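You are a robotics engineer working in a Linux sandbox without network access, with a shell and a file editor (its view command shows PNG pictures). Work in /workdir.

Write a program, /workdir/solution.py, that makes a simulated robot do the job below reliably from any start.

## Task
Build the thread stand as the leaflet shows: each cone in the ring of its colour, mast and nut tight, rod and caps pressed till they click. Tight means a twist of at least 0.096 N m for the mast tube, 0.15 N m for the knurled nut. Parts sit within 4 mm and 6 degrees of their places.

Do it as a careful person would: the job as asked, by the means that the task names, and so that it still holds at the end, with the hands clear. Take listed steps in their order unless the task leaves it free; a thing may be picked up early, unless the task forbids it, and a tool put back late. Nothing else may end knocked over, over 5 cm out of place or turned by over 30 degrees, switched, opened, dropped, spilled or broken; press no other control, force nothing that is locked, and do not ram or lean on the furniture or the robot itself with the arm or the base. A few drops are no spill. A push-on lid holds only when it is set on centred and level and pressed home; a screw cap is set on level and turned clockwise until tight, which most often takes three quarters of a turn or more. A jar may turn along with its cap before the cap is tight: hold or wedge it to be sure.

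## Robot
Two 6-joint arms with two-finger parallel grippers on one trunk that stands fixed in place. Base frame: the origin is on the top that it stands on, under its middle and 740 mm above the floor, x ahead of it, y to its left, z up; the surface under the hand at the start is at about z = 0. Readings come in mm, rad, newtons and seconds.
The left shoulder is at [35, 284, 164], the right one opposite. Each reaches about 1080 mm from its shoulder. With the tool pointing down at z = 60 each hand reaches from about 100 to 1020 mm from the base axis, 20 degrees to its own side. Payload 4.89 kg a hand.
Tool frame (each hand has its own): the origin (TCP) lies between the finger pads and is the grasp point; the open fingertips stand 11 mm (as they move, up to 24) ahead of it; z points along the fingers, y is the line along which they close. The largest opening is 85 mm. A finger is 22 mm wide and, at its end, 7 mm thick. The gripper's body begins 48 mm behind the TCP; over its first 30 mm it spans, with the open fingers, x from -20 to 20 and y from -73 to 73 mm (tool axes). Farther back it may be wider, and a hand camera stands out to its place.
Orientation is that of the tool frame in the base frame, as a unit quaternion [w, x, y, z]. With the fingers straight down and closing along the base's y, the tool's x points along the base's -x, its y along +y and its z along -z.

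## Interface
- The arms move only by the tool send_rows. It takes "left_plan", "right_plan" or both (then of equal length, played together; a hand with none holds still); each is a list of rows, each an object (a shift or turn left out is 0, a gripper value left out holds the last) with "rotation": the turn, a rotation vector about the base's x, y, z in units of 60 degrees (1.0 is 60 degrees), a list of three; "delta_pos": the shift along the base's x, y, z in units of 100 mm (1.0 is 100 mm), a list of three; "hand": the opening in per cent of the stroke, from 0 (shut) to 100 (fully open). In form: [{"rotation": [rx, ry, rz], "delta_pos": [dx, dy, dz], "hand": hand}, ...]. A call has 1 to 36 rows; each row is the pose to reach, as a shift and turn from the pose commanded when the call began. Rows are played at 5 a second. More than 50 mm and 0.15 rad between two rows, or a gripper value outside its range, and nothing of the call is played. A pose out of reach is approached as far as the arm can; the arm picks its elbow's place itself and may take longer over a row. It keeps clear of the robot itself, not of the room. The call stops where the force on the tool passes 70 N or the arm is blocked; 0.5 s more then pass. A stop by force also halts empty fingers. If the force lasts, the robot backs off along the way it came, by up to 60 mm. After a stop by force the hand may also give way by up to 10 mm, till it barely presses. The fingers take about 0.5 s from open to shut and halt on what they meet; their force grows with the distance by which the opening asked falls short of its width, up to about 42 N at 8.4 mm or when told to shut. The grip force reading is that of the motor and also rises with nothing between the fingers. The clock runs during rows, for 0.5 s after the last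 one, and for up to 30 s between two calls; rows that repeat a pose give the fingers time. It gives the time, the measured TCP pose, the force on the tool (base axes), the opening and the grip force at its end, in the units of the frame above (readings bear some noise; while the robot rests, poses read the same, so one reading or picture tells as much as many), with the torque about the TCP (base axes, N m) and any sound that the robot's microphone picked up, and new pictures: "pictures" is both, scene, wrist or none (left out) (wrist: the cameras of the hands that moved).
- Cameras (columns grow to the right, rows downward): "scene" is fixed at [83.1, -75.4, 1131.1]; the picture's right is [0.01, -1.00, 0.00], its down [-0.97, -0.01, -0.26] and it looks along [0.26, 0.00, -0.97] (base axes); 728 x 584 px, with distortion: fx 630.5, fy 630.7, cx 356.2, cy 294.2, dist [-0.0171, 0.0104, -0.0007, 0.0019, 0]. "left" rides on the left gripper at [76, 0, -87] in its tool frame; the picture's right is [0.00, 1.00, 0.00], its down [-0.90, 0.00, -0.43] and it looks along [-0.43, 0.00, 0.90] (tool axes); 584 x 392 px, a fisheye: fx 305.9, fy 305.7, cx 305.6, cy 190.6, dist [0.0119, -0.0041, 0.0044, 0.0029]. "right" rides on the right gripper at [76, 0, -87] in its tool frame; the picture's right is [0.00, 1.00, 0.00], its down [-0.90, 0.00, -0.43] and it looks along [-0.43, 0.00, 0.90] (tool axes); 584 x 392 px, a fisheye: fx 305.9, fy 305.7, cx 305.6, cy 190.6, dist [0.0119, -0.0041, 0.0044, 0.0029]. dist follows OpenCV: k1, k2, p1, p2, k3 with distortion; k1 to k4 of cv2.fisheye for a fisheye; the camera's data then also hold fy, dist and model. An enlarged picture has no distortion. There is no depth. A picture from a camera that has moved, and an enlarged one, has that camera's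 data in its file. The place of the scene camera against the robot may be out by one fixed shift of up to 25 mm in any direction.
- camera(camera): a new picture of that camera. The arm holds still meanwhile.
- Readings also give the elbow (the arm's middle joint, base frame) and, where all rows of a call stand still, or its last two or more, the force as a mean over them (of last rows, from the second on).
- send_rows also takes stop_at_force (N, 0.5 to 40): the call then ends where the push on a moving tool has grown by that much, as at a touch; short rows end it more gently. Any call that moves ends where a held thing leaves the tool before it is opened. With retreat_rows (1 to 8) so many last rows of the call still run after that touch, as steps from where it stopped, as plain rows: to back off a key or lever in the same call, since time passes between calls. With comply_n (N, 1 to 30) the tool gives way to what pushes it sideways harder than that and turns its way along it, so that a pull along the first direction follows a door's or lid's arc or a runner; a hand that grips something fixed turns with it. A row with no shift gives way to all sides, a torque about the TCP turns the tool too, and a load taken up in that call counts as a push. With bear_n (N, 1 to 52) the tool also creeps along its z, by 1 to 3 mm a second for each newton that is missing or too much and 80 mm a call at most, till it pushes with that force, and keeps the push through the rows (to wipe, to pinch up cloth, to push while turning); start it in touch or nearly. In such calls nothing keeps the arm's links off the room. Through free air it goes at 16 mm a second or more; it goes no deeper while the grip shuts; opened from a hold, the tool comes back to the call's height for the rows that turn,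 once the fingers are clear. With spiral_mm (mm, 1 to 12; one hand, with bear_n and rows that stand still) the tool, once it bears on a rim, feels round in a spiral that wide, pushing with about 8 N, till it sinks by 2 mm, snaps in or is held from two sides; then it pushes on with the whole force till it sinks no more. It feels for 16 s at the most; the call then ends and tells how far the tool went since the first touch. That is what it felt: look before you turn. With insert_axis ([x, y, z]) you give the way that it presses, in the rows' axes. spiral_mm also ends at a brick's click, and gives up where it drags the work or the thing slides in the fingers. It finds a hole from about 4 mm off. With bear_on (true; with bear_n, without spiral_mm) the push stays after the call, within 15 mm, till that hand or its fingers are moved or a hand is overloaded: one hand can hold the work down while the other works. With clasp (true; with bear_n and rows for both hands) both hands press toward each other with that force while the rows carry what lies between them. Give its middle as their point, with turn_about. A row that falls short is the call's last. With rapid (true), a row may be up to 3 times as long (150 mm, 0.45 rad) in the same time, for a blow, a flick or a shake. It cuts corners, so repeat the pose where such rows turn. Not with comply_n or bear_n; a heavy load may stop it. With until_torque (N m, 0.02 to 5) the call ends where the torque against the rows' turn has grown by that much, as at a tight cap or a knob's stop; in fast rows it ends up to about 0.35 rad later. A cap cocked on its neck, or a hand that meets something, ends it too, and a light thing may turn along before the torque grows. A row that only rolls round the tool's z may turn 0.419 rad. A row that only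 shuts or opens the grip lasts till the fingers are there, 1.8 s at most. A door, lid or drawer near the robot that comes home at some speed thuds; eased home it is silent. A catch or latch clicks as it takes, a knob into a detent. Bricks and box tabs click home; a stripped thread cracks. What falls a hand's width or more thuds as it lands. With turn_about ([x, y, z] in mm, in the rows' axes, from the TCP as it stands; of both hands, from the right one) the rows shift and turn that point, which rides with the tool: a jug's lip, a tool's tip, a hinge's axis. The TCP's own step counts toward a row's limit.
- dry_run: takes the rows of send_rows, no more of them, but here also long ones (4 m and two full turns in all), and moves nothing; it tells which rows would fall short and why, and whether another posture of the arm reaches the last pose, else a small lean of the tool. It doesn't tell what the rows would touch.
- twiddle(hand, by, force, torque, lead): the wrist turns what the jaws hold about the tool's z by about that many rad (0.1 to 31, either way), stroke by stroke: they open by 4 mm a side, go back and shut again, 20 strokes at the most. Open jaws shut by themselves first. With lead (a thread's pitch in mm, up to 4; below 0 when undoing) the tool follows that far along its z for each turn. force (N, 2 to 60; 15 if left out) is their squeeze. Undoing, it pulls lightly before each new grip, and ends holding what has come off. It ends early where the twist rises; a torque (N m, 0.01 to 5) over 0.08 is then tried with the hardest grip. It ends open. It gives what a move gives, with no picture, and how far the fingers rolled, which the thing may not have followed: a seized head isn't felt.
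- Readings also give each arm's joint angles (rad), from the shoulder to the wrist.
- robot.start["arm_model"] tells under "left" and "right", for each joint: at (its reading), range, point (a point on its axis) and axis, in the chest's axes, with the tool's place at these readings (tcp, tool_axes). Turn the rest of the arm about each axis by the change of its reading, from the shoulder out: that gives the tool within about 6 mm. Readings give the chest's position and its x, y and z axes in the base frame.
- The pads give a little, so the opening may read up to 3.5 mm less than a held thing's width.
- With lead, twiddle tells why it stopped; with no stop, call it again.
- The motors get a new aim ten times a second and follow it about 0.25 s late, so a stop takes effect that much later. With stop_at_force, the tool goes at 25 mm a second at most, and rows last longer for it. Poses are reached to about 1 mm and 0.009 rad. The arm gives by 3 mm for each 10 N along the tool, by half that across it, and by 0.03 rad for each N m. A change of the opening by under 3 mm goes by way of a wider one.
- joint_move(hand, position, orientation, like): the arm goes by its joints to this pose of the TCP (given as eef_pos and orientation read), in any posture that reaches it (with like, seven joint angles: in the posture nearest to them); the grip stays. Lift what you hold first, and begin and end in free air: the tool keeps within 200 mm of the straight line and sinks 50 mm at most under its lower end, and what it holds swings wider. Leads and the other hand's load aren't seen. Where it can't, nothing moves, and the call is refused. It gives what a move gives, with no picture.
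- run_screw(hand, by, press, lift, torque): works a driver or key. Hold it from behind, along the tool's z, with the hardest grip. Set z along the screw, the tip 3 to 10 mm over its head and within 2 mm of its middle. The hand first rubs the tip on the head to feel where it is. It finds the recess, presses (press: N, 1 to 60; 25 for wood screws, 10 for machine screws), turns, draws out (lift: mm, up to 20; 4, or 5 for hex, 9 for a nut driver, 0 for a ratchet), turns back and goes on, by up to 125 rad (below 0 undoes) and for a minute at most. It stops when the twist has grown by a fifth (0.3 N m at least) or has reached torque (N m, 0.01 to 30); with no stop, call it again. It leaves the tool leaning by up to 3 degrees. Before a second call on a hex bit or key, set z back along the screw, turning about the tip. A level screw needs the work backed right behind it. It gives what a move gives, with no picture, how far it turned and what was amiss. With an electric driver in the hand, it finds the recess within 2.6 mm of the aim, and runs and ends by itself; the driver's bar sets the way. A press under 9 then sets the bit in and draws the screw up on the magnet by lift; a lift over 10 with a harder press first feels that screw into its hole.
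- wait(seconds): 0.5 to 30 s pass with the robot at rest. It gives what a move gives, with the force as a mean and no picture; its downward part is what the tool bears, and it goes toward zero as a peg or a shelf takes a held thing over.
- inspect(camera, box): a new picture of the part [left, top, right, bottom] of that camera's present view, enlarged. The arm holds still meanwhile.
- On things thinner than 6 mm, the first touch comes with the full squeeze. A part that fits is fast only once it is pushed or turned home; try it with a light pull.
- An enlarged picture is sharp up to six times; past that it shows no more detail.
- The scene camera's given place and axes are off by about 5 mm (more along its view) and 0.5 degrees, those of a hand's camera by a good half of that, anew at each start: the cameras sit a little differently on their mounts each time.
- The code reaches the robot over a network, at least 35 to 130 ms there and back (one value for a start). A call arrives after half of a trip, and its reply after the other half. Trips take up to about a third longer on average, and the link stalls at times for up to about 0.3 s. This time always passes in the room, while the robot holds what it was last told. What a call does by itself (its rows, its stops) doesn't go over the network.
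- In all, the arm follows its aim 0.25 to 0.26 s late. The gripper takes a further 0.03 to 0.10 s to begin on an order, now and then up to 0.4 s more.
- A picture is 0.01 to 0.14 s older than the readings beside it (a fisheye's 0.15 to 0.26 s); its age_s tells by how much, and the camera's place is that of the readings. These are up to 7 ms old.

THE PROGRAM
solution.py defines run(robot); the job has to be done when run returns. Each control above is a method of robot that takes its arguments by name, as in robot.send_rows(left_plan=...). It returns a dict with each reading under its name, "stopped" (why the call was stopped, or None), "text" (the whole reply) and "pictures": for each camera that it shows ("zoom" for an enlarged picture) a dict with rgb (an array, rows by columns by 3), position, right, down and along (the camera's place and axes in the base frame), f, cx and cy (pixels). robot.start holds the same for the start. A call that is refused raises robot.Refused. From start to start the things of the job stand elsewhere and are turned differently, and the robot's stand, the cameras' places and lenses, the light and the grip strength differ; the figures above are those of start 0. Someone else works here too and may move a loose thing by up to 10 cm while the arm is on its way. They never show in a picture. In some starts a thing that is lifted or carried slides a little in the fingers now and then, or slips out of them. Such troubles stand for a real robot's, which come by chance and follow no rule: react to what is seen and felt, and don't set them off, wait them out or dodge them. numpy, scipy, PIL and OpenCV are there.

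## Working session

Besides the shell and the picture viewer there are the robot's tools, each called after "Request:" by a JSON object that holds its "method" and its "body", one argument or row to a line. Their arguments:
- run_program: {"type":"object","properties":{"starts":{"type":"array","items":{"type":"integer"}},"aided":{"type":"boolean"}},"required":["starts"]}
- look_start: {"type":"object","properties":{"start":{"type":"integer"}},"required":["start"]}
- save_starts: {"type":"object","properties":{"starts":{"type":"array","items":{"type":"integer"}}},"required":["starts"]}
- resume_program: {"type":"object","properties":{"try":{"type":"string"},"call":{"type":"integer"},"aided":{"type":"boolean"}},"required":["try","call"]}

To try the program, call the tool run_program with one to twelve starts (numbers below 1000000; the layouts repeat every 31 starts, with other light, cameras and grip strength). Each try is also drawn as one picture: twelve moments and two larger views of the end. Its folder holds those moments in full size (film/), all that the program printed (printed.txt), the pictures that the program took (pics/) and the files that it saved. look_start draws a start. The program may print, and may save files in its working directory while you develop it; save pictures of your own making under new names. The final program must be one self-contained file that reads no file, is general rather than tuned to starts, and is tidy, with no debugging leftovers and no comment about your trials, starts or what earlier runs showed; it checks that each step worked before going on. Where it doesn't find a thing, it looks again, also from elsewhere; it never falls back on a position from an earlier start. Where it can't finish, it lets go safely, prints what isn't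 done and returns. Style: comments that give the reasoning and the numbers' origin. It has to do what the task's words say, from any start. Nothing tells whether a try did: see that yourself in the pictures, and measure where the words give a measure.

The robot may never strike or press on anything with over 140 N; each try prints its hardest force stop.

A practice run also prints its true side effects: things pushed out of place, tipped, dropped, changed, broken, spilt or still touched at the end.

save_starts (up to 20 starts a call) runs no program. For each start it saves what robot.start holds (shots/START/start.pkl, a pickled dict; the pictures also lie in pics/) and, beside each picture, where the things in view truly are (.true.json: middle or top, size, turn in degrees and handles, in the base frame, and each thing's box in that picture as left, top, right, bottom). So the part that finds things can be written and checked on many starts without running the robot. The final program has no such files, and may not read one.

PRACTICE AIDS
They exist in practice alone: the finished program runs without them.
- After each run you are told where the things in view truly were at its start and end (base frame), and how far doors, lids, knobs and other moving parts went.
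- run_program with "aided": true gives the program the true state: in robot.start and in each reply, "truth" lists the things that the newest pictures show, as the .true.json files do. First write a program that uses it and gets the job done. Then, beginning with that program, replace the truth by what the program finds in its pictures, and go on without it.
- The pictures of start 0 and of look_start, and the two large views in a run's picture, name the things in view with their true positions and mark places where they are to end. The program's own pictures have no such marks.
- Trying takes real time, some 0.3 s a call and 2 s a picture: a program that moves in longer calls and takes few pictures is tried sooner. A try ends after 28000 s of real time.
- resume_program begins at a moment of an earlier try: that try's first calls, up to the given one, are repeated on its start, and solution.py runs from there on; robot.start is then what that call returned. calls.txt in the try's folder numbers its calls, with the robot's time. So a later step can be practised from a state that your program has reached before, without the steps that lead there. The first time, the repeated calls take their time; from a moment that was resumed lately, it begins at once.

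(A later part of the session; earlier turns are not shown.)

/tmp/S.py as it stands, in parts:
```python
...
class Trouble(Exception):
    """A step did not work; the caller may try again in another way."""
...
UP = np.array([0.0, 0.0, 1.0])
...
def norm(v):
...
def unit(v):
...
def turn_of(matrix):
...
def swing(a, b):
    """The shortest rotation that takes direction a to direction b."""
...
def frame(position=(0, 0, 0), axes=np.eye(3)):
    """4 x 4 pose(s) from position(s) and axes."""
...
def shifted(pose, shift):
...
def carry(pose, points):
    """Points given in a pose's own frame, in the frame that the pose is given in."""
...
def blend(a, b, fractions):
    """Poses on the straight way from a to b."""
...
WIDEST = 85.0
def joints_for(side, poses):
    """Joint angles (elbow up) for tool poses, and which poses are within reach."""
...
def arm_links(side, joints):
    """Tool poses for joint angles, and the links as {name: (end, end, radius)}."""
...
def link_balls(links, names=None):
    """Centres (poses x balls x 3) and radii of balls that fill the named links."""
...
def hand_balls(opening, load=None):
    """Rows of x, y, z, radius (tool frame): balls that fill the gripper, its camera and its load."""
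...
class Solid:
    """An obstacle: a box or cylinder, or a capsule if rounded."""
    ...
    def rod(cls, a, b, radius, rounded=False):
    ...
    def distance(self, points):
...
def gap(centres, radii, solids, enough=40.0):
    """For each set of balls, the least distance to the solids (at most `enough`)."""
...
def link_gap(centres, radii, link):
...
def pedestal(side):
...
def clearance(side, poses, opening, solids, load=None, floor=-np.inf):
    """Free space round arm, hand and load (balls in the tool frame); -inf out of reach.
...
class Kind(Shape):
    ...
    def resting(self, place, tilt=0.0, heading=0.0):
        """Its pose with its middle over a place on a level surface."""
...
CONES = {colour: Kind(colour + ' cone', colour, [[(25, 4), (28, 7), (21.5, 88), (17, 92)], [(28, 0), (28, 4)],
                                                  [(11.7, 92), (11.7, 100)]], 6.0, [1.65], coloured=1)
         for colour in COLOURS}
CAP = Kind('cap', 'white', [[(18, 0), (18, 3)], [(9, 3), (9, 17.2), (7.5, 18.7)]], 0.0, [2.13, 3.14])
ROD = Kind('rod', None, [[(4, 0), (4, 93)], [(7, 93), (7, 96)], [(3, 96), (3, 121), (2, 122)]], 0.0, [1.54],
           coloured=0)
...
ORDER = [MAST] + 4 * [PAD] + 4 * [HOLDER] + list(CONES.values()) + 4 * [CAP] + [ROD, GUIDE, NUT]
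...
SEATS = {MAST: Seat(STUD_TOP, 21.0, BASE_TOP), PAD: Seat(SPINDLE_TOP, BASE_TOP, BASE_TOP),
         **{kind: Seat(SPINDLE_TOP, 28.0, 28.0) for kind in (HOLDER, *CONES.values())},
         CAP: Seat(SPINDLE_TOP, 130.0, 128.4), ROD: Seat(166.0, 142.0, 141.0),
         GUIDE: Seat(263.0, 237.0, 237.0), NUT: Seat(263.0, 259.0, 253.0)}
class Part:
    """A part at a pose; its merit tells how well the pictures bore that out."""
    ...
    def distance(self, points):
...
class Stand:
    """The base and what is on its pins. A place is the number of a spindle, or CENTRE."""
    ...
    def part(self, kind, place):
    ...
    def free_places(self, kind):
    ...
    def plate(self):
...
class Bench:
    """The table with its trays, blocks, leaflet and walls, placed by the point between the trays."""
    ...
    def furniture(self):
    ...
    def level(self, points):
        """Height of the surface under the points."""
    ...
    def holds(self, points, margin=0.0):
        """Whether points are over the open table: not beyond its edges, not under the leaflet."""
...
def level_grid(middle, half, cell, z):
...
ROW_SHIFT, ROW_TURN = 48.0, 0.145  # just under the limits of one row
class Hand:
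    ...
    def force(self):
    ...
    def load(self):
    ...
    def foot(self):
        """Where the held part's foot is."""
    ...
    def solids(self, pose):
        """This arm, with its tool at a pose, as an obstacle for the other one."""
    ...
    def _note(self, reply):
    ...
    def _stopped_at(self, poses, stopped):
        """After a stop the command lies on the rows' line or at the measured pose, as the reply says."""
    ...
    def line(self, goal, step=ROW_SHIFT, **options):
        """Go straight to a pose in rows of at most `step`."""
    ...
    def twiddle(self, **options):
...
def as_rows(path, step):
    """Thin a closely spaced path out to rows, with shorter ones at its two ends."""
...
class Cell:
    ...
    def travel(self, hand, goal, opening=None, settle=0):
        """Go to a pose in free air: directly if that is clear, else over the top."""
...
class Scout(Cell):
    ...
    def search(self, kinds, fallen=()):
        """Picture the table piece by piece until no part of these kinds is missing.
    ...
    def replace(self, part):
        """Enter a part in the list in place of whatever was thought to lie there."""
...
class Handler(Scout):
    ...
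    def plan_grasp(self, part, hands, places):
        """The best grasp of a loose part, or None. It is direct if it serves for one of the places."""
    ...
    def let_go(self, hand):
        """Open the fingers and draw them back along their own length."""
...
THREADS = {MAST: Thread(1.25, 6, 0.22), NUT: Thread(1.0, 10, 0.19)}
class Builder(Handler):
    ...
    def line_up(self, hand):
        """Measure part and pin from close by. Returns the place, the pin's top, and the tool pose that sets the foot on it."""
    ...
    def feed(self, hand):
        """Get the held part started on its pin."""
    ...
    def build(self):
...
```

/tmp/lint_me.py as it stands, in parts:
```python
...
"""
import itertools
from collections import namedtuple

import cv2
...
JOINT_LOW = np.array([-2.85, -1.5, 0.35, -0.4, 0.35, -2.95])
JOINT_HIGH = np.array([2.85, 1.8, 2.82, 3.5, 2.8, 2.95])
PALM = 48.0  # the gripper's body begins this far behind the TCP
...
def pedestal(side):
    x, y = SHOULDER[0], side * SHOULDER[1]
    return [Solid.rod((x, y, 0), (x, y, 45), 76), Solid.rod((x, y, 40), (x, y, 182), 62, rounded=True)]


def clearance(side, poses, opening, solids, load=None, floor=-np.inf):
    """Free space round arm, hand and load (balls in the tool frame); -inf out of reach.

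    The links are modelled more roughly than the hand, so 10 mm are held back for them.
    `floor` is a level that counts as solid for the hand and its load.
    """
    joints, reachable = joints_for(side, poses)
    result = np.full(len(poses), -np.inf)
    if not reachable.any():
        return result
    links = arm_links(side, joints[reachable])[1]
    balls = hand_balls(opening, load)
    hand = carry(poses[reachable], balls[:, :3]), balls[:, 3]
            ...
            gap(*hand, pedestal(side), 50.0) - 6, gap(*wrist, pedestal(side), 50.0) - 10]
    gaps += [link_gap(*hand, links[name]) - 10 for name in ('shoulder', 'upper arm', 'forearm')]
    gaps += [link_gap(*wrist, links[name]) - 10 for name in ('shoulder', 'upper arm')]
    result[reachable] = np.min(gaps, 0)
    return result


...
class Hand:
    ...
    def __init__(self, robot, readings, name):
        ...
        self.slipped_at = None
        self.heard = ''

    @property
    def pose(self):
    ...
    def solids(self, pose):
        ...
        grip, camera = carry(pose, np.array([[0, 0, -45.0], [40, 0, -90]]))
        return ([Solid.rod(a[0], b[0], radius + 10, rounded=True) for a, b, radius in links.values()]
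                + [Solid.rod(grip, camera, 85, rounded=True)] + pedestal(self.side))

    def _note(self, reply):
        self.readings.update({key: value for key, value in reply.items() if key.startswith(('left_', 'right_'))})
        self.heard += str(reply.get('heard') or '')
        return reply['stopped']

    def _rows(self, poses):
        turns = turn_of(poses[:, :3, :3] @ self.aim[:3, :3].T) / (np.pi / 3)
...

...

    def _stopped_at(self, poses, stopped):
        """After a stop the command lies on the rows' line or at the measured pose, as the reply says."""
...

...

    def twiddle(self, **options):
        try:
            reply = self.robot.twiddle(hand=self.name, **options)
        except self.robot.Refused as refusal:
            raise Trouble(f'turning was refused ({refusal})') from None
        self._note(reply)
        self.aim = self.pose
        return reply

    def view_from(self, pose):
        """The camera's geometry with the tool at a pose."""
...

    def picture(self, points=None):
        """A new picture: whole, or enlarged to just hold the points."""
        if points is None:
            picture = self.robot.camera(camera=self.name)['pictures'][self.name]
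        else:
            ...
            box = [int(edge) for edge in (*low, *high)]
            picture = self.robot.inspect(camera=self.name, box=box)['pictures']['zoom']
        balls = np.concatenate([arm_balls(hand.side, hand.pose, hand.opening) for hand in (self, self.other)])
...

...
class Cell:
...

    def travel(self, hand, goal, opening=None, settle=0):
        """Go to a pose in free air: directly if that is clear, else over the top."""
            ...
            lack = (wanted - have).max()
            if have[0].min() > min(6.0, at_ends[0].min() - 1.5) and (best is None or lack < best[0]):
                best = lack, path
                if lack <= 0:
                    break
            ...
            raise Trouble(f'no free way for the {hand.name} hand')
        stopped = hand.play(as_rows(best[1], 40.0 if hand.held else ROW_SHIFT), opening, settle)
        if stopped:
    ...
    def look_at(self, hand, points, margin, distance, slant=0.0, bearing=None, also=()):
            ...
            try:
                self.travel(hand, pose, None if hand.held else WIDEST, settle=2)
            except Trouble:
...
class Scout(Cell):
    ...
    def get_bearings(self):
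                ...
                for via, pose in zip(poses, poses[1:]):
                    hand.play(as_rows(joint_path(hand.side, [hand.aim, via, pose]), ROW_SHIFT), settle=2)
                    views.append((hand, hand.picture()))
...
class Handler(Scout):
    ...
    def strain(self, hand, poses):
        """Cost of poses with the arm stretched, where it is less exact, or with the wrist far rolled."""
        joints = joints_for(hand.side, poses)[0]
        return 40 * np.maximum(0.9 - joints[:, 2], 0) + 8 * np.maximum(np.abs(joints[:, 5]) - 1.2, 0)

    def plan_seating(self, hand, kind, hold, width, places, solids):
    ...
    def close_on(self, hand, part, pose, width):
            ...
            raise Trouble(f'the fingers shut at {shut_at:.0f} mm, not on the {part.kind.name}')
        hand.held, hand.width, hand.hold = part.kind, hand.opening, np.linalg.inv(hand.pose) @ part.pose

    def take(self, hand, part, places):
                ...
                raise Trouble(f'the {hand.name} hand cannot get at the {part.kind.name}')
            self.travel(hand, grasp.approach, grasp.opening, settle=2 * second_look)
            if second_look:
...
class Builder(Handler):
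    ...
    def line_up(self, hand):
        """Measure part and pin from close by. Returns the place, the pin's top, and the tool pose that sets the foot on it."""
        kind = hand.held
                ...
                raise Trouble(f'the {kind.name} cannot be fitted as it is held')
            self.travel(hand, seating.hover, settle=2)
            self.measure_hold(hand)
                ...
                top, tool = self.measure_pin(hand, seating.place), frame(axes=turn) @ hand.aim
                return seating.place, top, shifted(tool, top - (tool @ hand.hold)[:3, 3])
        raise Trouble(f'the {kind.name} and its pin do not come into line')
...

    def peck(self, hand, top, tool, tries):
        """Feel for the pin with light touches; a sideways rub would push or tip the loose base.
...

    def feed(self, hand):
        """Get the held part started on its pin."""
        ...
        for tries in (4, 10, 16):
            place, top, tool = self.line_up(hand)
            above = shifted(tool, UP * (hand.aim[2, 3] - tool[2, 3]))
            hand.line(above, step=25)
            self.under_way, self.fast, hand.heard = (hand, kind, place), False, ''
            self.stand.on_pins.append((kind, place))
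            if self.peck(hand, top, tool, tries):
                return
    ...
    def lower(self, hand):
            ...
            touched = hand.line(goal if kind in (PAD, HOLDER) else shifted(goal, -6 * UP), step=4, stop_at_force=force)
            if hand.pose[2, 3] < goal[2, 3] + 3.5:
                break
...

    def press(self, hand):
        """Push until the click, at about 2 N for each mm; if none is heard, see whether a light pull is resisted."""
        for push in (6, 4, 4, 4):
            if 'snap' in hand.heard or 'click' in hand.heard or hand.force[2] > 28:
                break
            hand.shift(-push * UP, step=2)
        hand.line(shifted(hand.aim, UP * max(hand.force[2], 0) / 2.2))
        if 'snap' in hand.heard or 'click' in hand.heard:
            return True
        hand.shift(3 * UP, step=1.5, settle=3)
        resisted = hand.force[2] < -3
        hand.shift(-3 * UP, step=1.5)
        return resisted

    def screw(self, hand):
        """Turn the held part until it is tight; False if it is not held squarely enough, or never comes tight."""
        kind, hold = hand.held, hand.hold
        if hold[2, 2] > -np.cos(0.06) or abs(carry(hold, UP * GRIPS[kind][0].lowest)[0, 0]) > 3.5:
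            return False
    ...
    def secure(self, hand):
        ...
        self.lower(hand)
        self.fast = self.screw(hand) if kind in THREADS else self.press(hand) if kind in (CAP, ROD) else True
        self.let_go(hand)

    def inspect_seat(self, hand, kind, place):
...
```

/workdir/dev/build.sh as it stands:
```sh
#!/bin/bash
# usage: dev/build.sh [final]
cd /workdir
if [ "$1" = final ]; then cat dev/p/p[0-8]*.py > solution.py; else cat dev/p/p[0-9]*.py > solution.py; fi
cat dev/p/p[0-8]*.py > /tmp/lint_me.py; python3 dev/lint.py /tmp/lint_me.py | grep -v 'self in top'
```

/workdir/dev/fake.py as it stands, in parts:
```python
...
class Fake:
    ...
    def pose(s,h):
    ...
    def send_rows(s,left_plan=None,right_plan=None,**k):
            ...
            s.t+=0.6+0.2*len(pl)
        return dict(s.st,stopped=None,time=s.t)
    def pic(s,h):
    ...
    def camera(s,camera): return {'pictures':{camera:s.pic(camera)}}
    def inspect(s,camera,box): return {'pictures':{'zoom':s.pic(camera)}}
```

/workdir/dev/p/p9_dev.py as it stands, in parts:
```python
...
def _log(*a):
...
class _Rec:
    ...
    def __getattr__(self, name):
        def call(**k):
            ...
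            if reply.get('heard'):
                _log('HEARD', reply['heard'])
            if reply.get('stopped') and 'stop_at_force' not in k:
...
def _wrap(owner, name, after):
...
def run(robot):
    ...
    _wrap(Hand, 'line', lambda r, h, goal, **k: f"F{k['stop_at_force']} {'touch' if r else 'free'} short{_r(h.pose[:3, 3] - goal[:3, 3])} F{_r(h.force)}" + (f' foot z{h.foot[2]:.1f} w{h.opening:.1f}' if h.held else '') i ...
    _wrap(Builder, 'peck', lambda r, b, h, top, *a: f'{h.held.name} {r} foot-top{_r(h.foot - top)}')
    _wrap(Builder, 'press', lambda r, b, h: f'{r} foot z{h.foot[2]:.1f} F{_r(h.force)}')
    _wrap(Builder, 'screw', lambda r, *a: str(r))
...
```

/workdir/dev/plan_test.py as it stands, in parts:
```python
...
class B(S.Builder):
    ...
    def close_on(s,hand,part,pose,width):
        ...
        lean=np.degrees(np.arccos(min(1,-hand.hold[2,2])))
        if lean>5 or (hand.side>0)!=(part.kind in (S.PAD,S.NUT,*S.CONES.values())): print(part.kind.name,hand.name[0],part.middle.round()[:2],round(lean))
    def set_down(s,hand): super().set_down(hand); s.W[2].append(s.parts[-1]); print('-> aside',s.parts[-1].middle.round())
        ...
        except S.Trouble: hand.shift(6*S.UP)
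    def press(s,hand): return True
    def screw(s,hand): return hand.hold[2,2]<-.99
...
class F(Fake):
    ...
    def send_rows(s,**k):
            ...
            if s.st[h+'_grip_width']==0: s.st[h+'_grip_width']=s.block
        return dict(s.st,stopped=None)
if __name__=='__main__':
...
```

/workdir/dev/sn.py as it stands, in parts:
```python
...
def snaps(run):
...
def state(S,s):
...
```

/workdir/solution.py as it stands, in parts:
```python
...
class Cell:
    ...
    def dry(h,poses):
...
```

Request:
{"method": "run_program", "body": {
  "starts": [0],
  "aided": true
}}

```text
start 0: the program ran to its end; ended at 34 s after 508 calls; force stops 0; side effects: none; picture: runs/020_start0/film.png
truly, at the start (base frame, mm): thread stand base middle [367.0, -70.0, 71.0], turned -90.0 degrees; felt pad middle [509.0, 397.0, 6.0], turned 0.0 degrees; cone holder middle [524.0, -491.0, 24.0], turned -10.0 degrees; thread cone middle [134.0, 179.0, 23.0], turned 58.0 degrees; felt pad middle [374.0, 84.0, 14.0], turned -16.0 degrees; cone holder middle [156.0, -302.0, 19.0], turned 66.0 degrees; thread cone middle [472.0, 142.0, 58.0], turned 77.0 degrees; felt pad middle [383.0, 423.0, 6.0], turned -98.0 degrees; cone holder middle [395.0, -410.0, 27.0], turned -31.0 degrees; thread cone middle [347.0, 234.0, 58.0], turned 60.0 degrees; felt pad middle [176.0, 349.0, 6.0], turned -121.0 degrees; cone holder middle [308.0, -303.0, 27.0], turned 83.0 degrees; thread cone middle [647.0, 213.0, 50.0], turned 88.0 degrees; thread guide middle [135.0, -163.0, 8.0], turned -74.0 degrees; spool cap middle [223.0, -51.0, 9.0], turned -23.0 degrees; spool cap middle [480.0, -572.0, 9.0], turned 60.0 degrees
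truly, at the end (base frame, mm): thread stand base middle [367.0, -70.0, 71.0], turned -90.0 degrees; felt pad middle [509.0, 397.0, 6.0], turned 0.0 degrees; cone holder middle [524.0, -491.0, 24.0], turned -10.0 degrees; thread cone middle [134.0, 179.0, 23.0], turned 58.0 degrees; felt pad middle [374.0, 84.0, 14.0], turned -16.0 degrees; cone holder middle [156.0, -302.0, 19.0], turned 66.0 degrees; thread cone middle [472.0, 142.0, 58.0], turned 77.0 degrees; felt pad middle [383.0, 423.0, 6.0], turned -98.0 degrees; cone holder middle [395.0, -410.0, 27.0], turned -31.0 degrees; thread cone middle [347.0, 234.0, 58.0], turned 60.0 degrees; felt pad middle [176.0, 349.0, 6.0], turned -121.0 degrees; cone holder middle [308.0, -303.0, 27.0], turned 83.0 degrees; thread cone middle [647.0, 213.0, 50.0], turned 88.0 degrees; thread guide middle [135.0, -163.0, 8.0], turned -74.0 degrees; spool cap middle [223.0, -51.0, 9.0], turned -23.0 degrees; spool cap middle [480.0, -572.0, 9.0], turned 60.0 degrees
```

```bash
cd /workdir; cut -c1-600 runs/020_start0/out.txt
```

```text
5 {'stopped': None, 'text': 'every row is in reach', 'every row is in reach': '', 'truth': [{'name': 'thread stand base', 'centre': [367.0, -70.0, 71.0], 'size': [184.0, 184.0, 142.0], 'yaw': -90.0, 'tilt': 0, 'foot_top_z': [0.0, 142.0]}, {'name': 'felt pad', 'centre': [509.0, 397.0, 6.0], 'size': [56.0, 53.0, 12.0], 'yaw': 0.0, 'tilt': 0, 'foot_top_z': [0.0, 12.0]}, {'name': 'cone holder', 'centre': [524.0, -491.0, 24.0], 'size': [42.0, 42.0, 38.0], 'yaw': -10.0, 'tilt': 17, 'foot_top_z': [-1.0, 49.0]}, {'name': 'thread cone', 'centre': [134.0, 179.0, 23.0], 'size': [56.0, 53.0, 100.0], 'yaw'
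2 {'stopped': None, 'text': 'every row is in reach', 'every row is in reach': '', 'truth': [{'name': 'thread stand base', 'centre': [367.0, -70.0, 71.0], 'size': [184.0, 184.0, 142.0], 'yaw': -90.0, 'tilt': 0, 'foot_top_z': [0.0, 142.0]}, {'name': 'felt pad', 'centre': [509.0, 397.0, 6.0], 'size': [56.0, 53.0, 12.0], 'yaw': 0.0, 'tilt': 0, 'foot_top_z': [0.0, 12.0]}, {'name': 'cone holder', 'centre': [524.0, -491.0, 24.0], 'size': [42.0, 42.0, 38.0], 'yaw': -10.0, 'tilt': 17, 'foot_top_z': [-1.0, 49.0]}, {'name': 'thread cone', 'centre': [134.0, 179.0, 23.0], 'size': [56.0, 53.0, 100.0], 'yaw'
19 {'stopped': None, 'text': "left hand would fall short: row 15, 16, 17, 18, 19 (row 15: the arm would meet the robot's body; short by 12.0 mm and 0.035 rad; no clear posture reaches the last pose from here; it does with the tool turned by [-0.14, -0.209, -0.052] rad about the base axes)", 'left hand would fall short': "row 15, 16, 17, 18, 19 (row 15: the arm would meet the robot's body; short by 12.0 mm and 0.035 rad; no clear posture reaches the last pose from here; it does with the tool turned by [-0.14, -0.209, -0.052] rad about the base axes)", 'truth': [{'name': 'thread stand base', 'ce
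5 {'stopped': None, 'text': "left hand would fall short: row 4, 5 (row 4: the arm would meet the robot's body; short by 10.0 mm and 0.035 rad; no clear posture reaches the last pose from here; it does with the tool turned by [-0.14, -0.209, -0.052] rad about the base axes)", 'left hand would fall short': "row 4, 5 (row 4: the arm would meet the robot's body; short by 10.0 mm and 0.035 rad; no clear posture reaches the last pose from here; it does with the tool turned by [-0.14, -0.209, -0.052] rad about the base axes)", 'truth': [{'name': 'thread stand base', 'centre': [367.0, -70.0, 71.0], 's
24 {'stopped': None, 'text': "left hand would fall short: row 23, 24 (row 23: the arm would meet the robot's body; short by 7.0 mm and 0.035 rad; no clear posture reaches the last pose from here; it does with the tool turned by [0.244, -0.07, -0.017] rad about the base axes)", 'left hand would fall short': "row 23, 24 (row 23: the arm would meet the robot's body; short by 7.0 mm and 0.035 rad; no clear posture reaches the last pose from here; it does with the tool turned by [0.244, -0.07, -0.017] rad about the base axes)", 'truth': [{'name': 'thread stand base', 'centre': [367.0, -70.0, 71.0],
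6 {'stopped': None, 'text': "left hand would fall short: row 6 (row 6: the arm would meet the robot's body; short by 11.0 mm and 0.052 rad; no clear posture reaches the last pose from here; it does with the tool turned by [0.244, -0.07, -0.017] rad about the base axes)", 'left hand would fall short': "row 6 (row 6: the arm would meet the robot's body; short by 11.0 mm and 0.052 rad; no clear posture reaches the last pose from here; it does with the tool turned by [0.244, -0.07, -0.017] rad about the base axes)", 'truth': [{'name': 'thread stand base', 'centre': [367.0, -70.0, 71.0], 'size': [1
['stopped', 'text', 'time', 'left_eef_pos', 'left_orientation', 'left_ft_force', 'left_mean force', 'left_moment', 'left_grip_width', 'left_grip_force', 'left_joint angles', 'left_elbow', 'right_eef_pos', 'right_orientation', 'right_ft_force', 'right_mean force', 'right_moment', 'right_grip_width', 'right_grip_force', 'right_joint angles', 'right_elbow', 'chest position', 'chest axes', 'truth', 'pictures']
```

```bash
cd /workdir; cat > /tmp/a.py <<'EOF'
import sys,re; sys.path.insert(0,'/workdir/dev')
from sn import *
S=build(); out,rp=pickle.load(open('runs/020_start0/dry.pkl','rb'))
G=np.array([o[0] for o in out]); J=np.array([o[1] for o in out]); T=[o[2] for o in out]
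last=np.array([bool(re.search(r'short: row [\d, ]*6 ',t)) for t in T]); other=np.array(['other arm' in t for t in T])
b,_=state(S,snaps('019_44')[3]); bench=S.Bench((367,-70))
own=S.clearance(1,G,85,[]); oth=S.clearance(1,G,85,b.right.solids(rp)); pole=S.clearance(1,G,85,bench.furniture()[-3:])
near=S.norm(G[:,:2,3]-(60,420))<261; print(near.sum(),last[near].sum(),last[~near].sum(),other.sum())
ok=(J[:,2]<2.76)&near&(pole>=own)
print('own clearance when refused',np.sort(own[ok&last]).round()[-14:],'when allowed',np.sort(own[ok&~last]).round()[:14])
print('elbow>2.76 allowed',np.sort(J[near&~last,2])[-5:])
print('other: refused at',np.sort(oth[last&other]).round()[-8:],'allowed at',np.sort(oth[~last&(oth<own)]).round()[:8])
k=(J[:,2]<2.76)&~other&(own>20)&(oth>20); print('pole: refused at',np.sort(pole[k&last]).round()[-12:],'allowed at',np.sort(pole[k&~last]).round()[:12])
for i in np.flatnonzero(k&last&(pole>10)): print(G[i,:3,3].round(),J[i],round(pole[i]))
EOF
export OMP_NUM_THREADS=1 OPENBLAS_NUM_THREADS=1; python3 /tmp/a.py | cut -c1-220 | head -24
```

```text
272 133 87 70
own clearance when refused [ 6.  7.  9.  9. 11. 12. 13. 13. 26. 27. 36. 40. 40. 40.] when allowed [-0.  3.  4.  5.  7.  8. 14. 14. 14. 16. 16. 17. 17. 17.]
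elbow>2.76 allowed [2.76 2.77 2.77 2.78 2.78]
other: refused at [ 2.  9. 14. 20. 30. 31. 40. 40.] allowed at [-4. -4.  9.  9. 14. 15. 22. 26.]
pole: refused at [40. 40. 40. 40. 40. 40. 40. 40. 40. 40. 40. 40.] allowed at [-2.  7.  8.  9. 20. 20. 21. 21. 22. 22. 22. 23.]
[ 202. -164.  178.] [ 1.11  0.3   1.67  1.96  1.57 -2.39] 40
[ 128. -142.  117.] [ 1.39  0.3   2.05  2.64  2.   -2.21] 13
[ 69.  23. 147.] [ 1.2  -0.16  2.25  2.09  1.57 -2.81] 20
[ 74. 124. 237.] [ 1.41 -0.76  2.66  2.57  2.   -2.66] 40
[110. 668.  78.] [-1.93 -0.54  2.67  2.13  1.57  2.85] 40
[ 15.  26. 485.] [ 1.62 -0.04  1.27  0.99  2.03 -1.06] 40
[ 14. 180.  42.] [ 1.76  0.09  2.43  1.97  2.15 -0.73] 26
[273. 505.  79.] [-1.01 -0.67  2.71  2.03  1.57  2.91] 40
[-33. 629.  78.] [-2.61 -0.67  2.71  2.04  1.57  0.96] 40
[106. -36. 317.] [ 1.36 -0.32  2.27  2.66  1.91 -2.77] 40
[ 291. -212.  304.] [ 1.13  0.21  1.8   2.74  1.89 -2.8 ] 40
[140. -56.  81.] [ 1.12  0.16  2.13  2.3   1.57 -2.92] 40
[171. 655.  41.] [-1.67 -0.38  2.73  2.35  1.57  2.62] 36
[155. -81. 228.] [ 1.3  -0.02  2.09  2.43  1.95 -2.37] 40
[ 19. 664.  41.] [-2.31 -0.43  2.75  2.32  1.57  1.34] 27
[ 51. 101. 434.] [ 1.17 -0.44  1.68  1.24  1.57 -2.83] 40
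[151. 153. 299.] [ 1.11 -0.89  2.52  2.32  1.98 -2.69] 40
```

```bash
cd /workdir && cat >> /tmp/a.py <<'EOF'
print('-----')
import collections
print(collections.Counter(re.search(r'\(row \d+: ([^;]*)',t)[1] for t in T if 'short' in t))
for i in np.flatnonzero(k&last&(pole>25))[:9]: print(J[i],re.sub(r'.*short: ','',T[i])[:100])
L=S.arm_links(1,J)[1]; balls=S.hand_balls(85); hand=S.carry(G,balls[:,:3]),balls[:,3]; wrist=S.link_balls(L,('wrist 1','wrist 2','wrist 3'))
g=np.array([S.gap(*hand,S.pedestal(1),50.)-6,S.gap(*wrist,S.pedestal(1),50.)-10]+[S.link_gap(*hand,L[n])-10 for n in('shoulder','upper arm','forearm')]+[S.link_gap(*wrist,L[n])-10 for n in('shoulder','upper arm')])
for c in range(7):
    m=ok&(g.argmin(0)==c)&(abs(J[:,5])<2.2); print(c,'refused',np.sort(g[c][m&last]).round()[-6:],'allowed',np.sort(g[c][m&~last]).round()[:6])
EOF
export OMP_NUM_THREADS=1 OPENBLAS_NUM_THREADS=1; python3 /tmp/a.py | cut -c1-220 | sed -n '/-----/,$p'
```

```text
-----
Counter({"the arm would meet the robot's body": 126, 'the arm would meet the other arm': 70, 'joint 6 at its end (1 is at the shoulder)': 24})
[ 1.11  0.3   1.67  1.96  1.57 -2.39] row 6 (row 6: joint 6 at its end (1 is at the shoulder); short by 15.0 mm and 0.803 rad; another pos
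[ 1.41 -0.76  2.66  2.57  2.   -2.66] row 5, 6 (row 5: joint 6 at its end (1 is at the shoulder); short by 13.0 mm and 0.785 rad; another 
[-1.93 -0.54  2.67  2.13  1.57  2.85] row 4, 5, 6 (row 4: joint 6 at its end (1 is at the shoulder); short by 30.0 mm and 1.187 rad; anoth
[ 1.62 -0.04  1.27  0.99  2.03 -1.06] row 6 (row 6: the arm would meet the robot's body; short by 12.0 mm and 0.052 rad; no clear posture 
[ 1.76  0.09  2.43  1.97  2.15 -0.73] row 5, 6 (row 5: the arm would meet the robot's body; short by 50.0 mm and 0.227 rad; another postur
[-1.01 -0.67  2.71  2.03  1.57  2.91] row 5, 6 (row 5: joint 6 at its end (1 is at the shoulder); short by 11.0 mm and 0.733 rad; another 
[-2.61 -0.67  2.71  2.04  1.57  0.96] row 6 (row 6: joint 6 at its end (1 is at the shoulder); short by 43.0 mm and 2.059 rad; another pos
[ 1.36 -0.32  2.27  2.66  1.91 -2.77] row 5, 6 (row 5: joint 6 at its end (1 is at the shoulder); short by 13.0 mm and 0.82 rad; another p
[ 1.13  0.21  1.8   2.74  1.89 -2.8 ] row 5, 6 (row 5: joint 6 at its end (1 is at the shoulder); short by 14.0 mm and 0.838 rad; another 
0 refused [-29. -26.  -5.   6.] allowed [20.]
1 refused [40.] allowed [40. 40. 40. 40. 40. 40.]
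2 refused [ 9.  9. 11. 12. 13. 13.] allowed [-0.  3.  4.  5.  7.  8.]
3 refused [] allowed []
4 refused [26.] allowed [16. 17. 17. 17. 17. 17.]
5 refused [] allowed []
6 refused [27.] allowed [26. 26. 28. 28. 31. 33.]
```

```bash
cd /workdir && cat > dev/ed.py <<'EOF'
# sub(file_prefix, old, new): exact, unique replacement in dev/p
import glob
def sub(pre,old,new,count=1):
    p=glob.glob(f'/workdir/dev/p/{pre}*.py')[0]; s=open(p).read()
    assert s.count(old)==count or (count==0 and old in s),(pre,s.count(old),old[:70])
    open(p,'w').write(s.replace(old,new))
def cut(pre,start,end,new):
    p=glob.glob(f'/workdir/dev/p/{pre}*.py')[0]; s=open(p).read(); assert s.count(start)==1,(pre,start)
    i=s.index(start); j=s.index(end,i+1) if end else len(s)
    open(p,'w').write(s[:i]+new+s[j:])
EOF
python3 - <<'EOF'
import sys; sys.path.insert(0,'dev')
from ed import *
sub('p1','JOINT_HIGH = np.array([2.85, 1.8, 2.82,','JOINT_HIGH = np.array([2.85, 1.8, 2.75,')
sub('p1',"""    gaps += [link_gap(*hand, links[name]) - 10 for name in ('shoulder', 'upper arm', 'forearm')]
    gaps += [link_gap(*wrist, links[name]) - 10 for""","""    gaps += [link_gap(*hand, links[name]) - 18 for name in ('shoulder', 'upper arm', 'forearm')]
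    gaps += [link_gap(*wrist, links[name]) - 18 for""")
sub('p1',"""so 10 mm are held back for them.
    `floor`""","""so 10 mm are held back for them,
    and 18 mm between two of them, as the robot's own guard does.
    `floor`""")
sub('p1',"Solid.rod((x, y, 0), (x, y, 45), 76), Solid.rod((x, y, 40), (x, y, 182), 62, rounded=True)]","Solid.rod((x, y, 0), (x, y, 182), 62, rounded=True)]")
sub('p5',"radius + 10, rounded=True) for a, b","radius + 20, rounded=True) for a, b")
sub('p5',"""        self.heard = ''

""","""        self.sounds = []
        self.at_rest = True
        self.barred = []  # joint angles that the robot would not go to

""")
sub('p5',"""        self.heard += str(reply.get('heard') or '')
""","""        self.sounds += re.findall('[a-z]+', str(reply.get('heard') or ''))
""")
sub('p0',"import itertools\n","import itertools\nimport re\n")
cut('p5',"    def _rows(self, poses):","    def _stopped_at",'''    def _call(self, control, **arguments):
        try:
            reply = getattr(self.robot, control)(**arguments)
        except self.robot.Refused as refusal:
            raise Trouble(f'{control} was refused ({refusal})') from None
        self.readings.update({key: value for key, value in reply.items() if key.startswith(('left_', 'right_'))})
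        self.sounds += re.findall('[a-z]+', str(reply.get('heard') or ''))
        return reply

    def _rows(self, poses):
        turns = turn_of(poses[:, :3, :3] @ self.aim[:3, :3].T)
        for before, turn in zip(turns, turns[1:]):
            if norm(turn - before) > np.pi:  # past half a turn
                turn *= 1 - 2 * np.pi / norm(turn)
        shifts = poses[:, :3, 3] - self.aim[:3, 3]
        return [{'rotation': (turn * 3 / np.pi).tolist(), 'delta_pos': (shift / 100).tolist()}
                for turn, shift in zip(turns, shifts)]

    def _check_grip(self):
        if self.held and self.opening < self.width / 2:
            name, self.held, self.slipped_at = self.held.name, None, self.pose[:3, 3]
            raise Trouble(f'the {name} slipped out of the fingers')

    def may_play(self, poses):
        """Ask the robot, which keeps clear of its own body by a model of its own."""
        rows = self._rows(poses)[::-(len(poses) // 37 + 1)][::-1]
        return 'fall short' not in self._call('dry_run', **{self.name + '_plan': rows[-36:]})['text']

    def play(self, poses, opening=None, **options):
        """Play one row for each pose. Returns why it stopped, or None."""
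        self.at_rest = False
        while len(poses):
            rows = self._rows(poses[:36])
            # A call ends before its rotation vectors come near half a turn or drift apart.
            turns = np.array([[0, 0, 0]] + [row['rotation'] for row in rows]) * np.pi / 3
            unfit = (norm(turns[1:]) > 2.9) | (norm(np.diff(turns, axis=0)) > 0.1499)
            rows = rows[:max(1, np.argmax(unfit))] if unfit.any() else rows
            if opening is not None:
                rows[0]['hand'] = float(np.clip(100 * opening / WIDEST, 0, 100))
            reply = self._call('send_rows', **{self.name + '_plan': rows}, **options)
            stopped = reply['stopped']
            self.aim = self._stopped_at(poses[:len(rows)], stopped) if stopped else poses[len(rows) - 1]
            if 'out of reach' in reply['text'] and not stopped:
                self.barred.append(joints_for(self.side, self.aim[None])[0][0])
                self.aim = self.pose
                raise Trouble(f'the {self.name} arm fell short of a pose')
            self._check_grip()
            if stopped:
                return stopped
            poses = poses[len(rows):]
        return None

    def rest(self):
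        """Wait until the arm has stopped creeping; a picture is older than the pose that comes with it."""
        for _ in range(0 if self.at_rest else 5):
            before = self.pose[:3, 3]
            self._call('wait', seconds=0.5)
            self._check_grip()
            if norm(self.pose[:3, 3] - before) < 0.25:
                break
        if not self.at_rest and norm(self.force) < 3:
            # The arm sticks some 0.5 mm off its command, so one reading
            # only nudges the book-keeping of that command.
            far_off = norm(self.pose[:3, 3] - self.aim[:3, 3]) > 3
            self.aim = blend(self.aim, self.pose, [1.0 if far_off else 0.35])[0]
        self.at_rest = True

''')
cut('p5',"    def _note(self","    def _call","")
cut('p5',"    def twiddle(self","    def view_from",'''    def twiddle(self, **options):
        reply = self._call('twiddle', hand=self.name, **options)
        self.aim, self.at_rest = self.pose, False
        return reply

''')
sub('p5',"""        if points is None:
            picture = self.robot.camera(camera=self.name)""","""        self.rest()
        if points is None:
            picture = self._call('camera', camera=self.name)""")
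sub('p5',"self.robot.inspect(camera=self.name, box=box)","self._call('inspect', camera=self.name, box=box)")
# travel
sub('p6',"def travel(self, hand, goal, opening=None, settle=0):","def travel(self, hand, goal, opening=None):")
sub('p6',"""            if have[0].min() > min(6.0, at_ends[0].min() - 1.5) and (best is None or lack < best[0]):
                best = lack, path
""","""            if have[0].min() < min(6.0, at_ends[0].min() - 1.5) or (best and lack > best[0]):
                continue
            rows = as_rows(path, 40.0 if hand.held else ROW_SHIFT)
            if hand.may_play(rows):
                best = lack, rows
""")
sub('p6',"hand.play(as_rows(best[1], 40.0 if hand.held else ROW_SHIFT), opening, settle)","hand.play(best[1], opening)")
sub('p6',"None if hand.held else WIDEST, settle=2)","None if hand.held else WIDEST)")
sub('p7a',"ROW_SHIFT), settle=2)","ROW_SHIFT))")
sub('p7b',", settle=2 * second_look)",")")
sub('p8',"seating.hover, settle=2)","seating.hover)")
# grasp: centre the part, bar refused postures
sub('p7b',"""        hand.held, hand.width, hand.hold = part.kind, hand.opening, np.linalg.inv(hand.pose) @ part.pose
""","""        # The fingers centre the part and bring its axis into their middle plane.
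        hold = np.linalg.inv(hand.pose) @ part.pose
        hand.hold = frame(hold[:3, 3] * [1, 0, 1], swing(hold[:3, 2], unit(hold[:3, 2] * [1, 0, 1])) @ hold[:3, :3])
        hand.held, hand.width = part.kind, hand.opening
""")
sub('p7b','''        """Cost of poses with the arm stretched, where it is less exact, or with the wrist far rolled."""
        joints = joints_for(hand.side, poses)[0]
        return 40 * np.maximum(0.9 - joints[:, 2], 0) + 8 * np.maximum(np.abs(joints[:, 5]) - 1.2, 0)
''','''        """Cost of poses with the arm stretched, where it is less exact, far rolled, or near a barred posture."""
        joints = joints_for(hand.side, poses)[0]
        return (40 * np.maximum(0.9 - joints[:, 2], 0) + 8 * np.maximum(np.abs(joints[:, 5]) - 1.2, 0)
                + sum(100 * (np.abs(joints - barred) < 5 * [0.2] + [0.8]).all(1) for barred in hand.barred))
''')
# pecking and pressing
cut('p8',"    def peck(self","    def feed(self",'''    def touch(self, hand, tool):
        """Come down lightly from just above a pose; returns the shift from that pose at the touch."""
        seat = SEATS[hand.held]
        hand.line(shifted(tool, 6 * UP), step=20)
        hand.rest()
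        hand.line(shifted(tool, -min(seat.pin - seat.touch + 4, 12) * UP), step=3, stop_at_force=4)
        return hand.pose[:3, 3] - tool[:3, 3]

    def peck(self, hand, tool, tries):
        """Feel for the pin with light touches; a sideways rub would push or tip the loose base.

        The hole catches within about 1.1 mm. Each miss makes the places round it less likely.
        """
        seat = SEATS[hand.held]
        offsets = level_grid((0, 0), (4, 4), 0.25, 0).reshape(-1, 3)
        belief = (1 + (norm(offsets) / 1.5) ** 2) ** -2

        def catches(misses):
            return np.exp(-(norm(misses[..., :2]) / 1.1) ** 4)

        if hand.held in THREADS:  # these sink only a few mm, so a touch beside the hole first tells the exact height
            tool = shifted(tool, UP * np.clip(self.touch(hand, shifted(tool, 4.5 * tool[:3, 1]))[2], -3, 5))
            hand.shift(5 * UP)
        for _ in range(tries):
            offset = offsets[np.argmax(catches(offsets[:, None] - offsets) @ belief)]
            offset = offset + self.touch(hand, shifted(tool, offset))
            if -offset[2] > min(5, (seat.pin - seat.touch) / 2):
                return True
            belief *= 1 - 0.85 * catches(offsets - offset)
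            hand.shift(5 * UP)
        return False

''')
sub('p8',"place, top, tool = self.line_up(hand)","place, tool = self.line_up(hand)")
sub('p8',"self.peck(hand, top, tool, tries)","self.peck(hand, tool, tries)")
sub('p8',"return seating.place, top, shifted","return seating.place, shifted")
sub('p8',"Returns the place, the pin's top, and the tool pose that sets the foot on it.","Returns the place, and the tool pose that sets the foot on the pin.")
sub('p8',"self.under_way, self.fast, hand.heard = (hand, kind, place), False, ''","self.under_way, self.fast, hand.sounds = (hand, kind, place), False, []")
cut('p8',"    def press(self","    def screw(self",'''    def press(self, hand):
        """Push, at about 2 N for each mm, until the click or up to 30 N, and let go.

        The push is eased but never undone: the least pull would pop the part off again.
        """
        for push in (5, 4, 4, 4):
            hand.shift(-push * UP, step=2)
            if self.clicked(hand) or hand.force[2] > 24:
                break
        hand.shift(UP * max(hand.pose[2, 3] - 2 - hand.aim[2, 3], 0))
        self.let_go(hand)
        return self.clicked(hand)

    @staticmethod
    def clicked(hand):
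        return [sound for sound in ['pop'] + hand.sounds if sound in ('snap', 'click', 'pop')][-1] != 'pop'

''')
sub('p8',"""        self.fast = self.screw(hand) if kind in THREADS else self.press(hand) if kind in (CAP, ROD) else True
        self.let_go(hand)
""","""        if kind in (CAP, ROD):
            self.fast = self.press(hand)
        else:
            self.fast = kind not in THREADS or self.screw(hand)
            self.let_go(hand)
""")
sub('p8',"if hand.pose[2, 3] < goal[2, 3] + 3.5:","if hand.pose[2, 3] < goal[2, 3] + 3.5 or kind in THREADS:")
sub('p9',"lambda r, b, h, top, *a: f'{h.held.name} {r} foot-top{_r(h.foot - top)}')","lambda r, b, h, tool, *a: f'{h.held.name} {r} foot-top{_r(h.pose[:3, 3] - tool[:3, 3])}')")
sub('p9',"lambda r, b, h: f'{r} foot z{h.foot[2]:.1f} F{_r(h.force)}')","lambda r, b, h: str(r))\n    _wrap(Hand, 'may_play', lambda r, *a: None if r else 'REFUSED')")
sub('p9',"_log('HEARD', reply['heard'])","_log('HEARD', reply['heard'], 'Fz', reply['left_ft_force'][2], reply['right_ft_force'][2])")
p='dev/fake.py'; s=open(p).read()
s=s.replace("stopped=None,time=s.t)","stopped=None,time=s.t,text='')")+"""
    def wait(s,seconds): s.t+=seconds; return dict(s.st,stopped=None,text='')
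    def dry_run(s,**k): return dict(text='every row is in reach')
"""
open(p,'w').write(s)
p='dev/plan_test.py'; s=open(p).read().replace("return dict(s.st,stopped=None)","return dict(s.st,stopped=None,text='')").replace("def press(s,hand): return True","def press(s,hand): s.let_go(hand); return True").replace("if lean>5 or (hand.side>0)!=(part.kind in (S.PAD,S.NUT,*S.CONES.values())):","if lean>35:"); open(p,'w').write(s)
EOF
dev/build.sh
cat > dev/reach.py <<'EOF'
# where can a lone part be picked? python3 dev/reach.py kind tilt [yc]
import sys; sys.path.insert(0,'/workdir/dev')
from plan_test import *
k={q.name:q for q in S.ORDER}[sys.argv[1]]; tilt=float(sys.argv[2]); yc=float(sys.argv[3]) if len(sys.argv)>3 else 30; rng=np.random.default_rng(0)
b=B(F(S,6)); b.bench=S.Bench((367,yc)); b.stand=S.Stand(S.frame((380,yc,0))); b.stand.colours=S.COLOURS
for q in S.ORDER[:S.ORDER.index(k)]: b.stand.on_pins.append((q,b.stand.free_places(q)[0]))
for x in range(700,-41,-60):
    row=''
    for y in range(660,-721,-60):
        c=np.array([x,y,0.]); c[2]=b.bench.level(c); p=S.Part(k,k.resting(c,tilt,rng.uniform(0,6.28))); b.parts=[p]
        if not b.bench.holds(c,15) or min(s.distance(p.points).min() for s in b.bench.furniture()+[b.stand.plate()])<0 or S.norm(abs(p.points[:,:2])-(60,420)).min()<50: row+=' '; continue
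        g=getattr(b,'any_grasp',lambda p,pl:b.plan_grasp(p,b.hands,pl))(p,b.stand.free_places(k))
        row+='#' if g is None else g.hand.name[0] if g.direct else g.hand.name[0].upper()
    print(f'{x:4d} {row}',flush=True)
EOF
export OMP_NUM_THREADS=1 OPENBLAS_NUM_THREADS=1; time ( (python3 dev/reach.py pad 0 > /tmp/r1; python3 dev/reach.py guide 0 > /tmp/r2;  python3 dev/reach.py mast 1.55 > /tmp/r5 ) & (python3 dev/reach.py "red cone" 1.65 > /tmp/r3; python3 dev/reach.py cap 0 > /tmp/r4); wait ); paste -d'|' /tmp/r[1-5]
```

```text
long lines: [233, 720, 797, 1509, 1512, 1513, 1595, 1640, 1641, 1659, 1709, 1909, 1960, 1965]
 700 lllllll        rrrrrrr# | 700                         | 700  #  #          ## R  #  | 700 lllllll        rrrrrrrr | 700  #  #             r     
 640 lllllll        rrrrrrrr | 640  #llll          rrrrr#  | 640 ll##lll        lllrrR#  | 640 lllllll        rrrrrrrr | 640 l#####          rrrrr#  
 580 lllllll        rrrrrrrr | 580  #llll          rrrrr#  | 580 #llllL         llRl#RR  | 580 lllllll        rrrrrrrr | 580 #ll###         ##rr#r#  
 520 lllllll        ##rrrrrr | 520  lll##         # #rrr#  | 520 llllllL        R #RRR## | 520 lllllll        rrrrrrrr | 520 #lll###        r r##r## 
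 460 lllllllll    rrr  rrrrr | 460  ll#lllll    rrl  rrr#  | 460 #llllllRl    lll   l#R  | 460 lllllllll    rrr  rrrrr | 460  ll#llr#      rr   r#r  
 400 lllllllll    rrrrrrrrrr | 400  ll#llll      rrr #rrr  | 400 lllLlllll    llrRRllRR  | 400 lllllllll    rrrrrrrrrr | 400  ll#llrll    rl # ##r#  
 340 lllllllll    rrrrrrrrrr | 340 lll#llll      rrrrrrrr  | 340 lllrlllll    lllrRRlRR  | 340 lllllllll    rrrrrrrrrr | 340 lll##rr#l    lrlr##r##  
 280 lllllllll    rrrrrrrrrr | 280 ll#####l     rrr#####r  | 280 lllllllll    llRRr#l#R  | 280 lllllllll    rrrrrrrrrr | 280 l#l#llr#r  ## l##l####  
 220 llll####llllllr#r#rrrr# | 220 l#######lllll#########  | 220 lll#llrlllllllllR#r#r#  | 220 llllllllllllllrrrrrrrrr | 220 ##l####r##rl #######r#  
 160 lllllllllllllrrrrrrrrr# | 160 #### ####llrrr#### ###  | 160 lll# lllllllllllR# #R## | 160 lllllllllllllrrrrrrrrr# | 160 ##l# ###r##l#l#### #### 
 100 lll   lllllrrrrrr   r## | 100 ###   ###ll#lr###   ##  | 100 ll#   lllr##llrr#   ##  | 100 lll# #llllllrrrrr# #r## | 100 ll## rlrlrl#l#rr#   ##  
  40 lll   rrlll rrrll   ### |  40 ###   ###l   r###   ##  |  40 ll#   lrl##  Rrlr   ##  |  40 lll   rllll rrrll   ### |  40 ###  # r###  #r#l   ##  
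 -20 lll   rlll   rrrl   ### | -20 ###   ###l    ###   ##  | -20 lll   llll   rl#r   ##  | -20 llll rrlll   rrrll #### | -20 #ll   #l##   rl##   ##  
real	3m17.523s
user	5m45.612s
sys	0m0.224s
```

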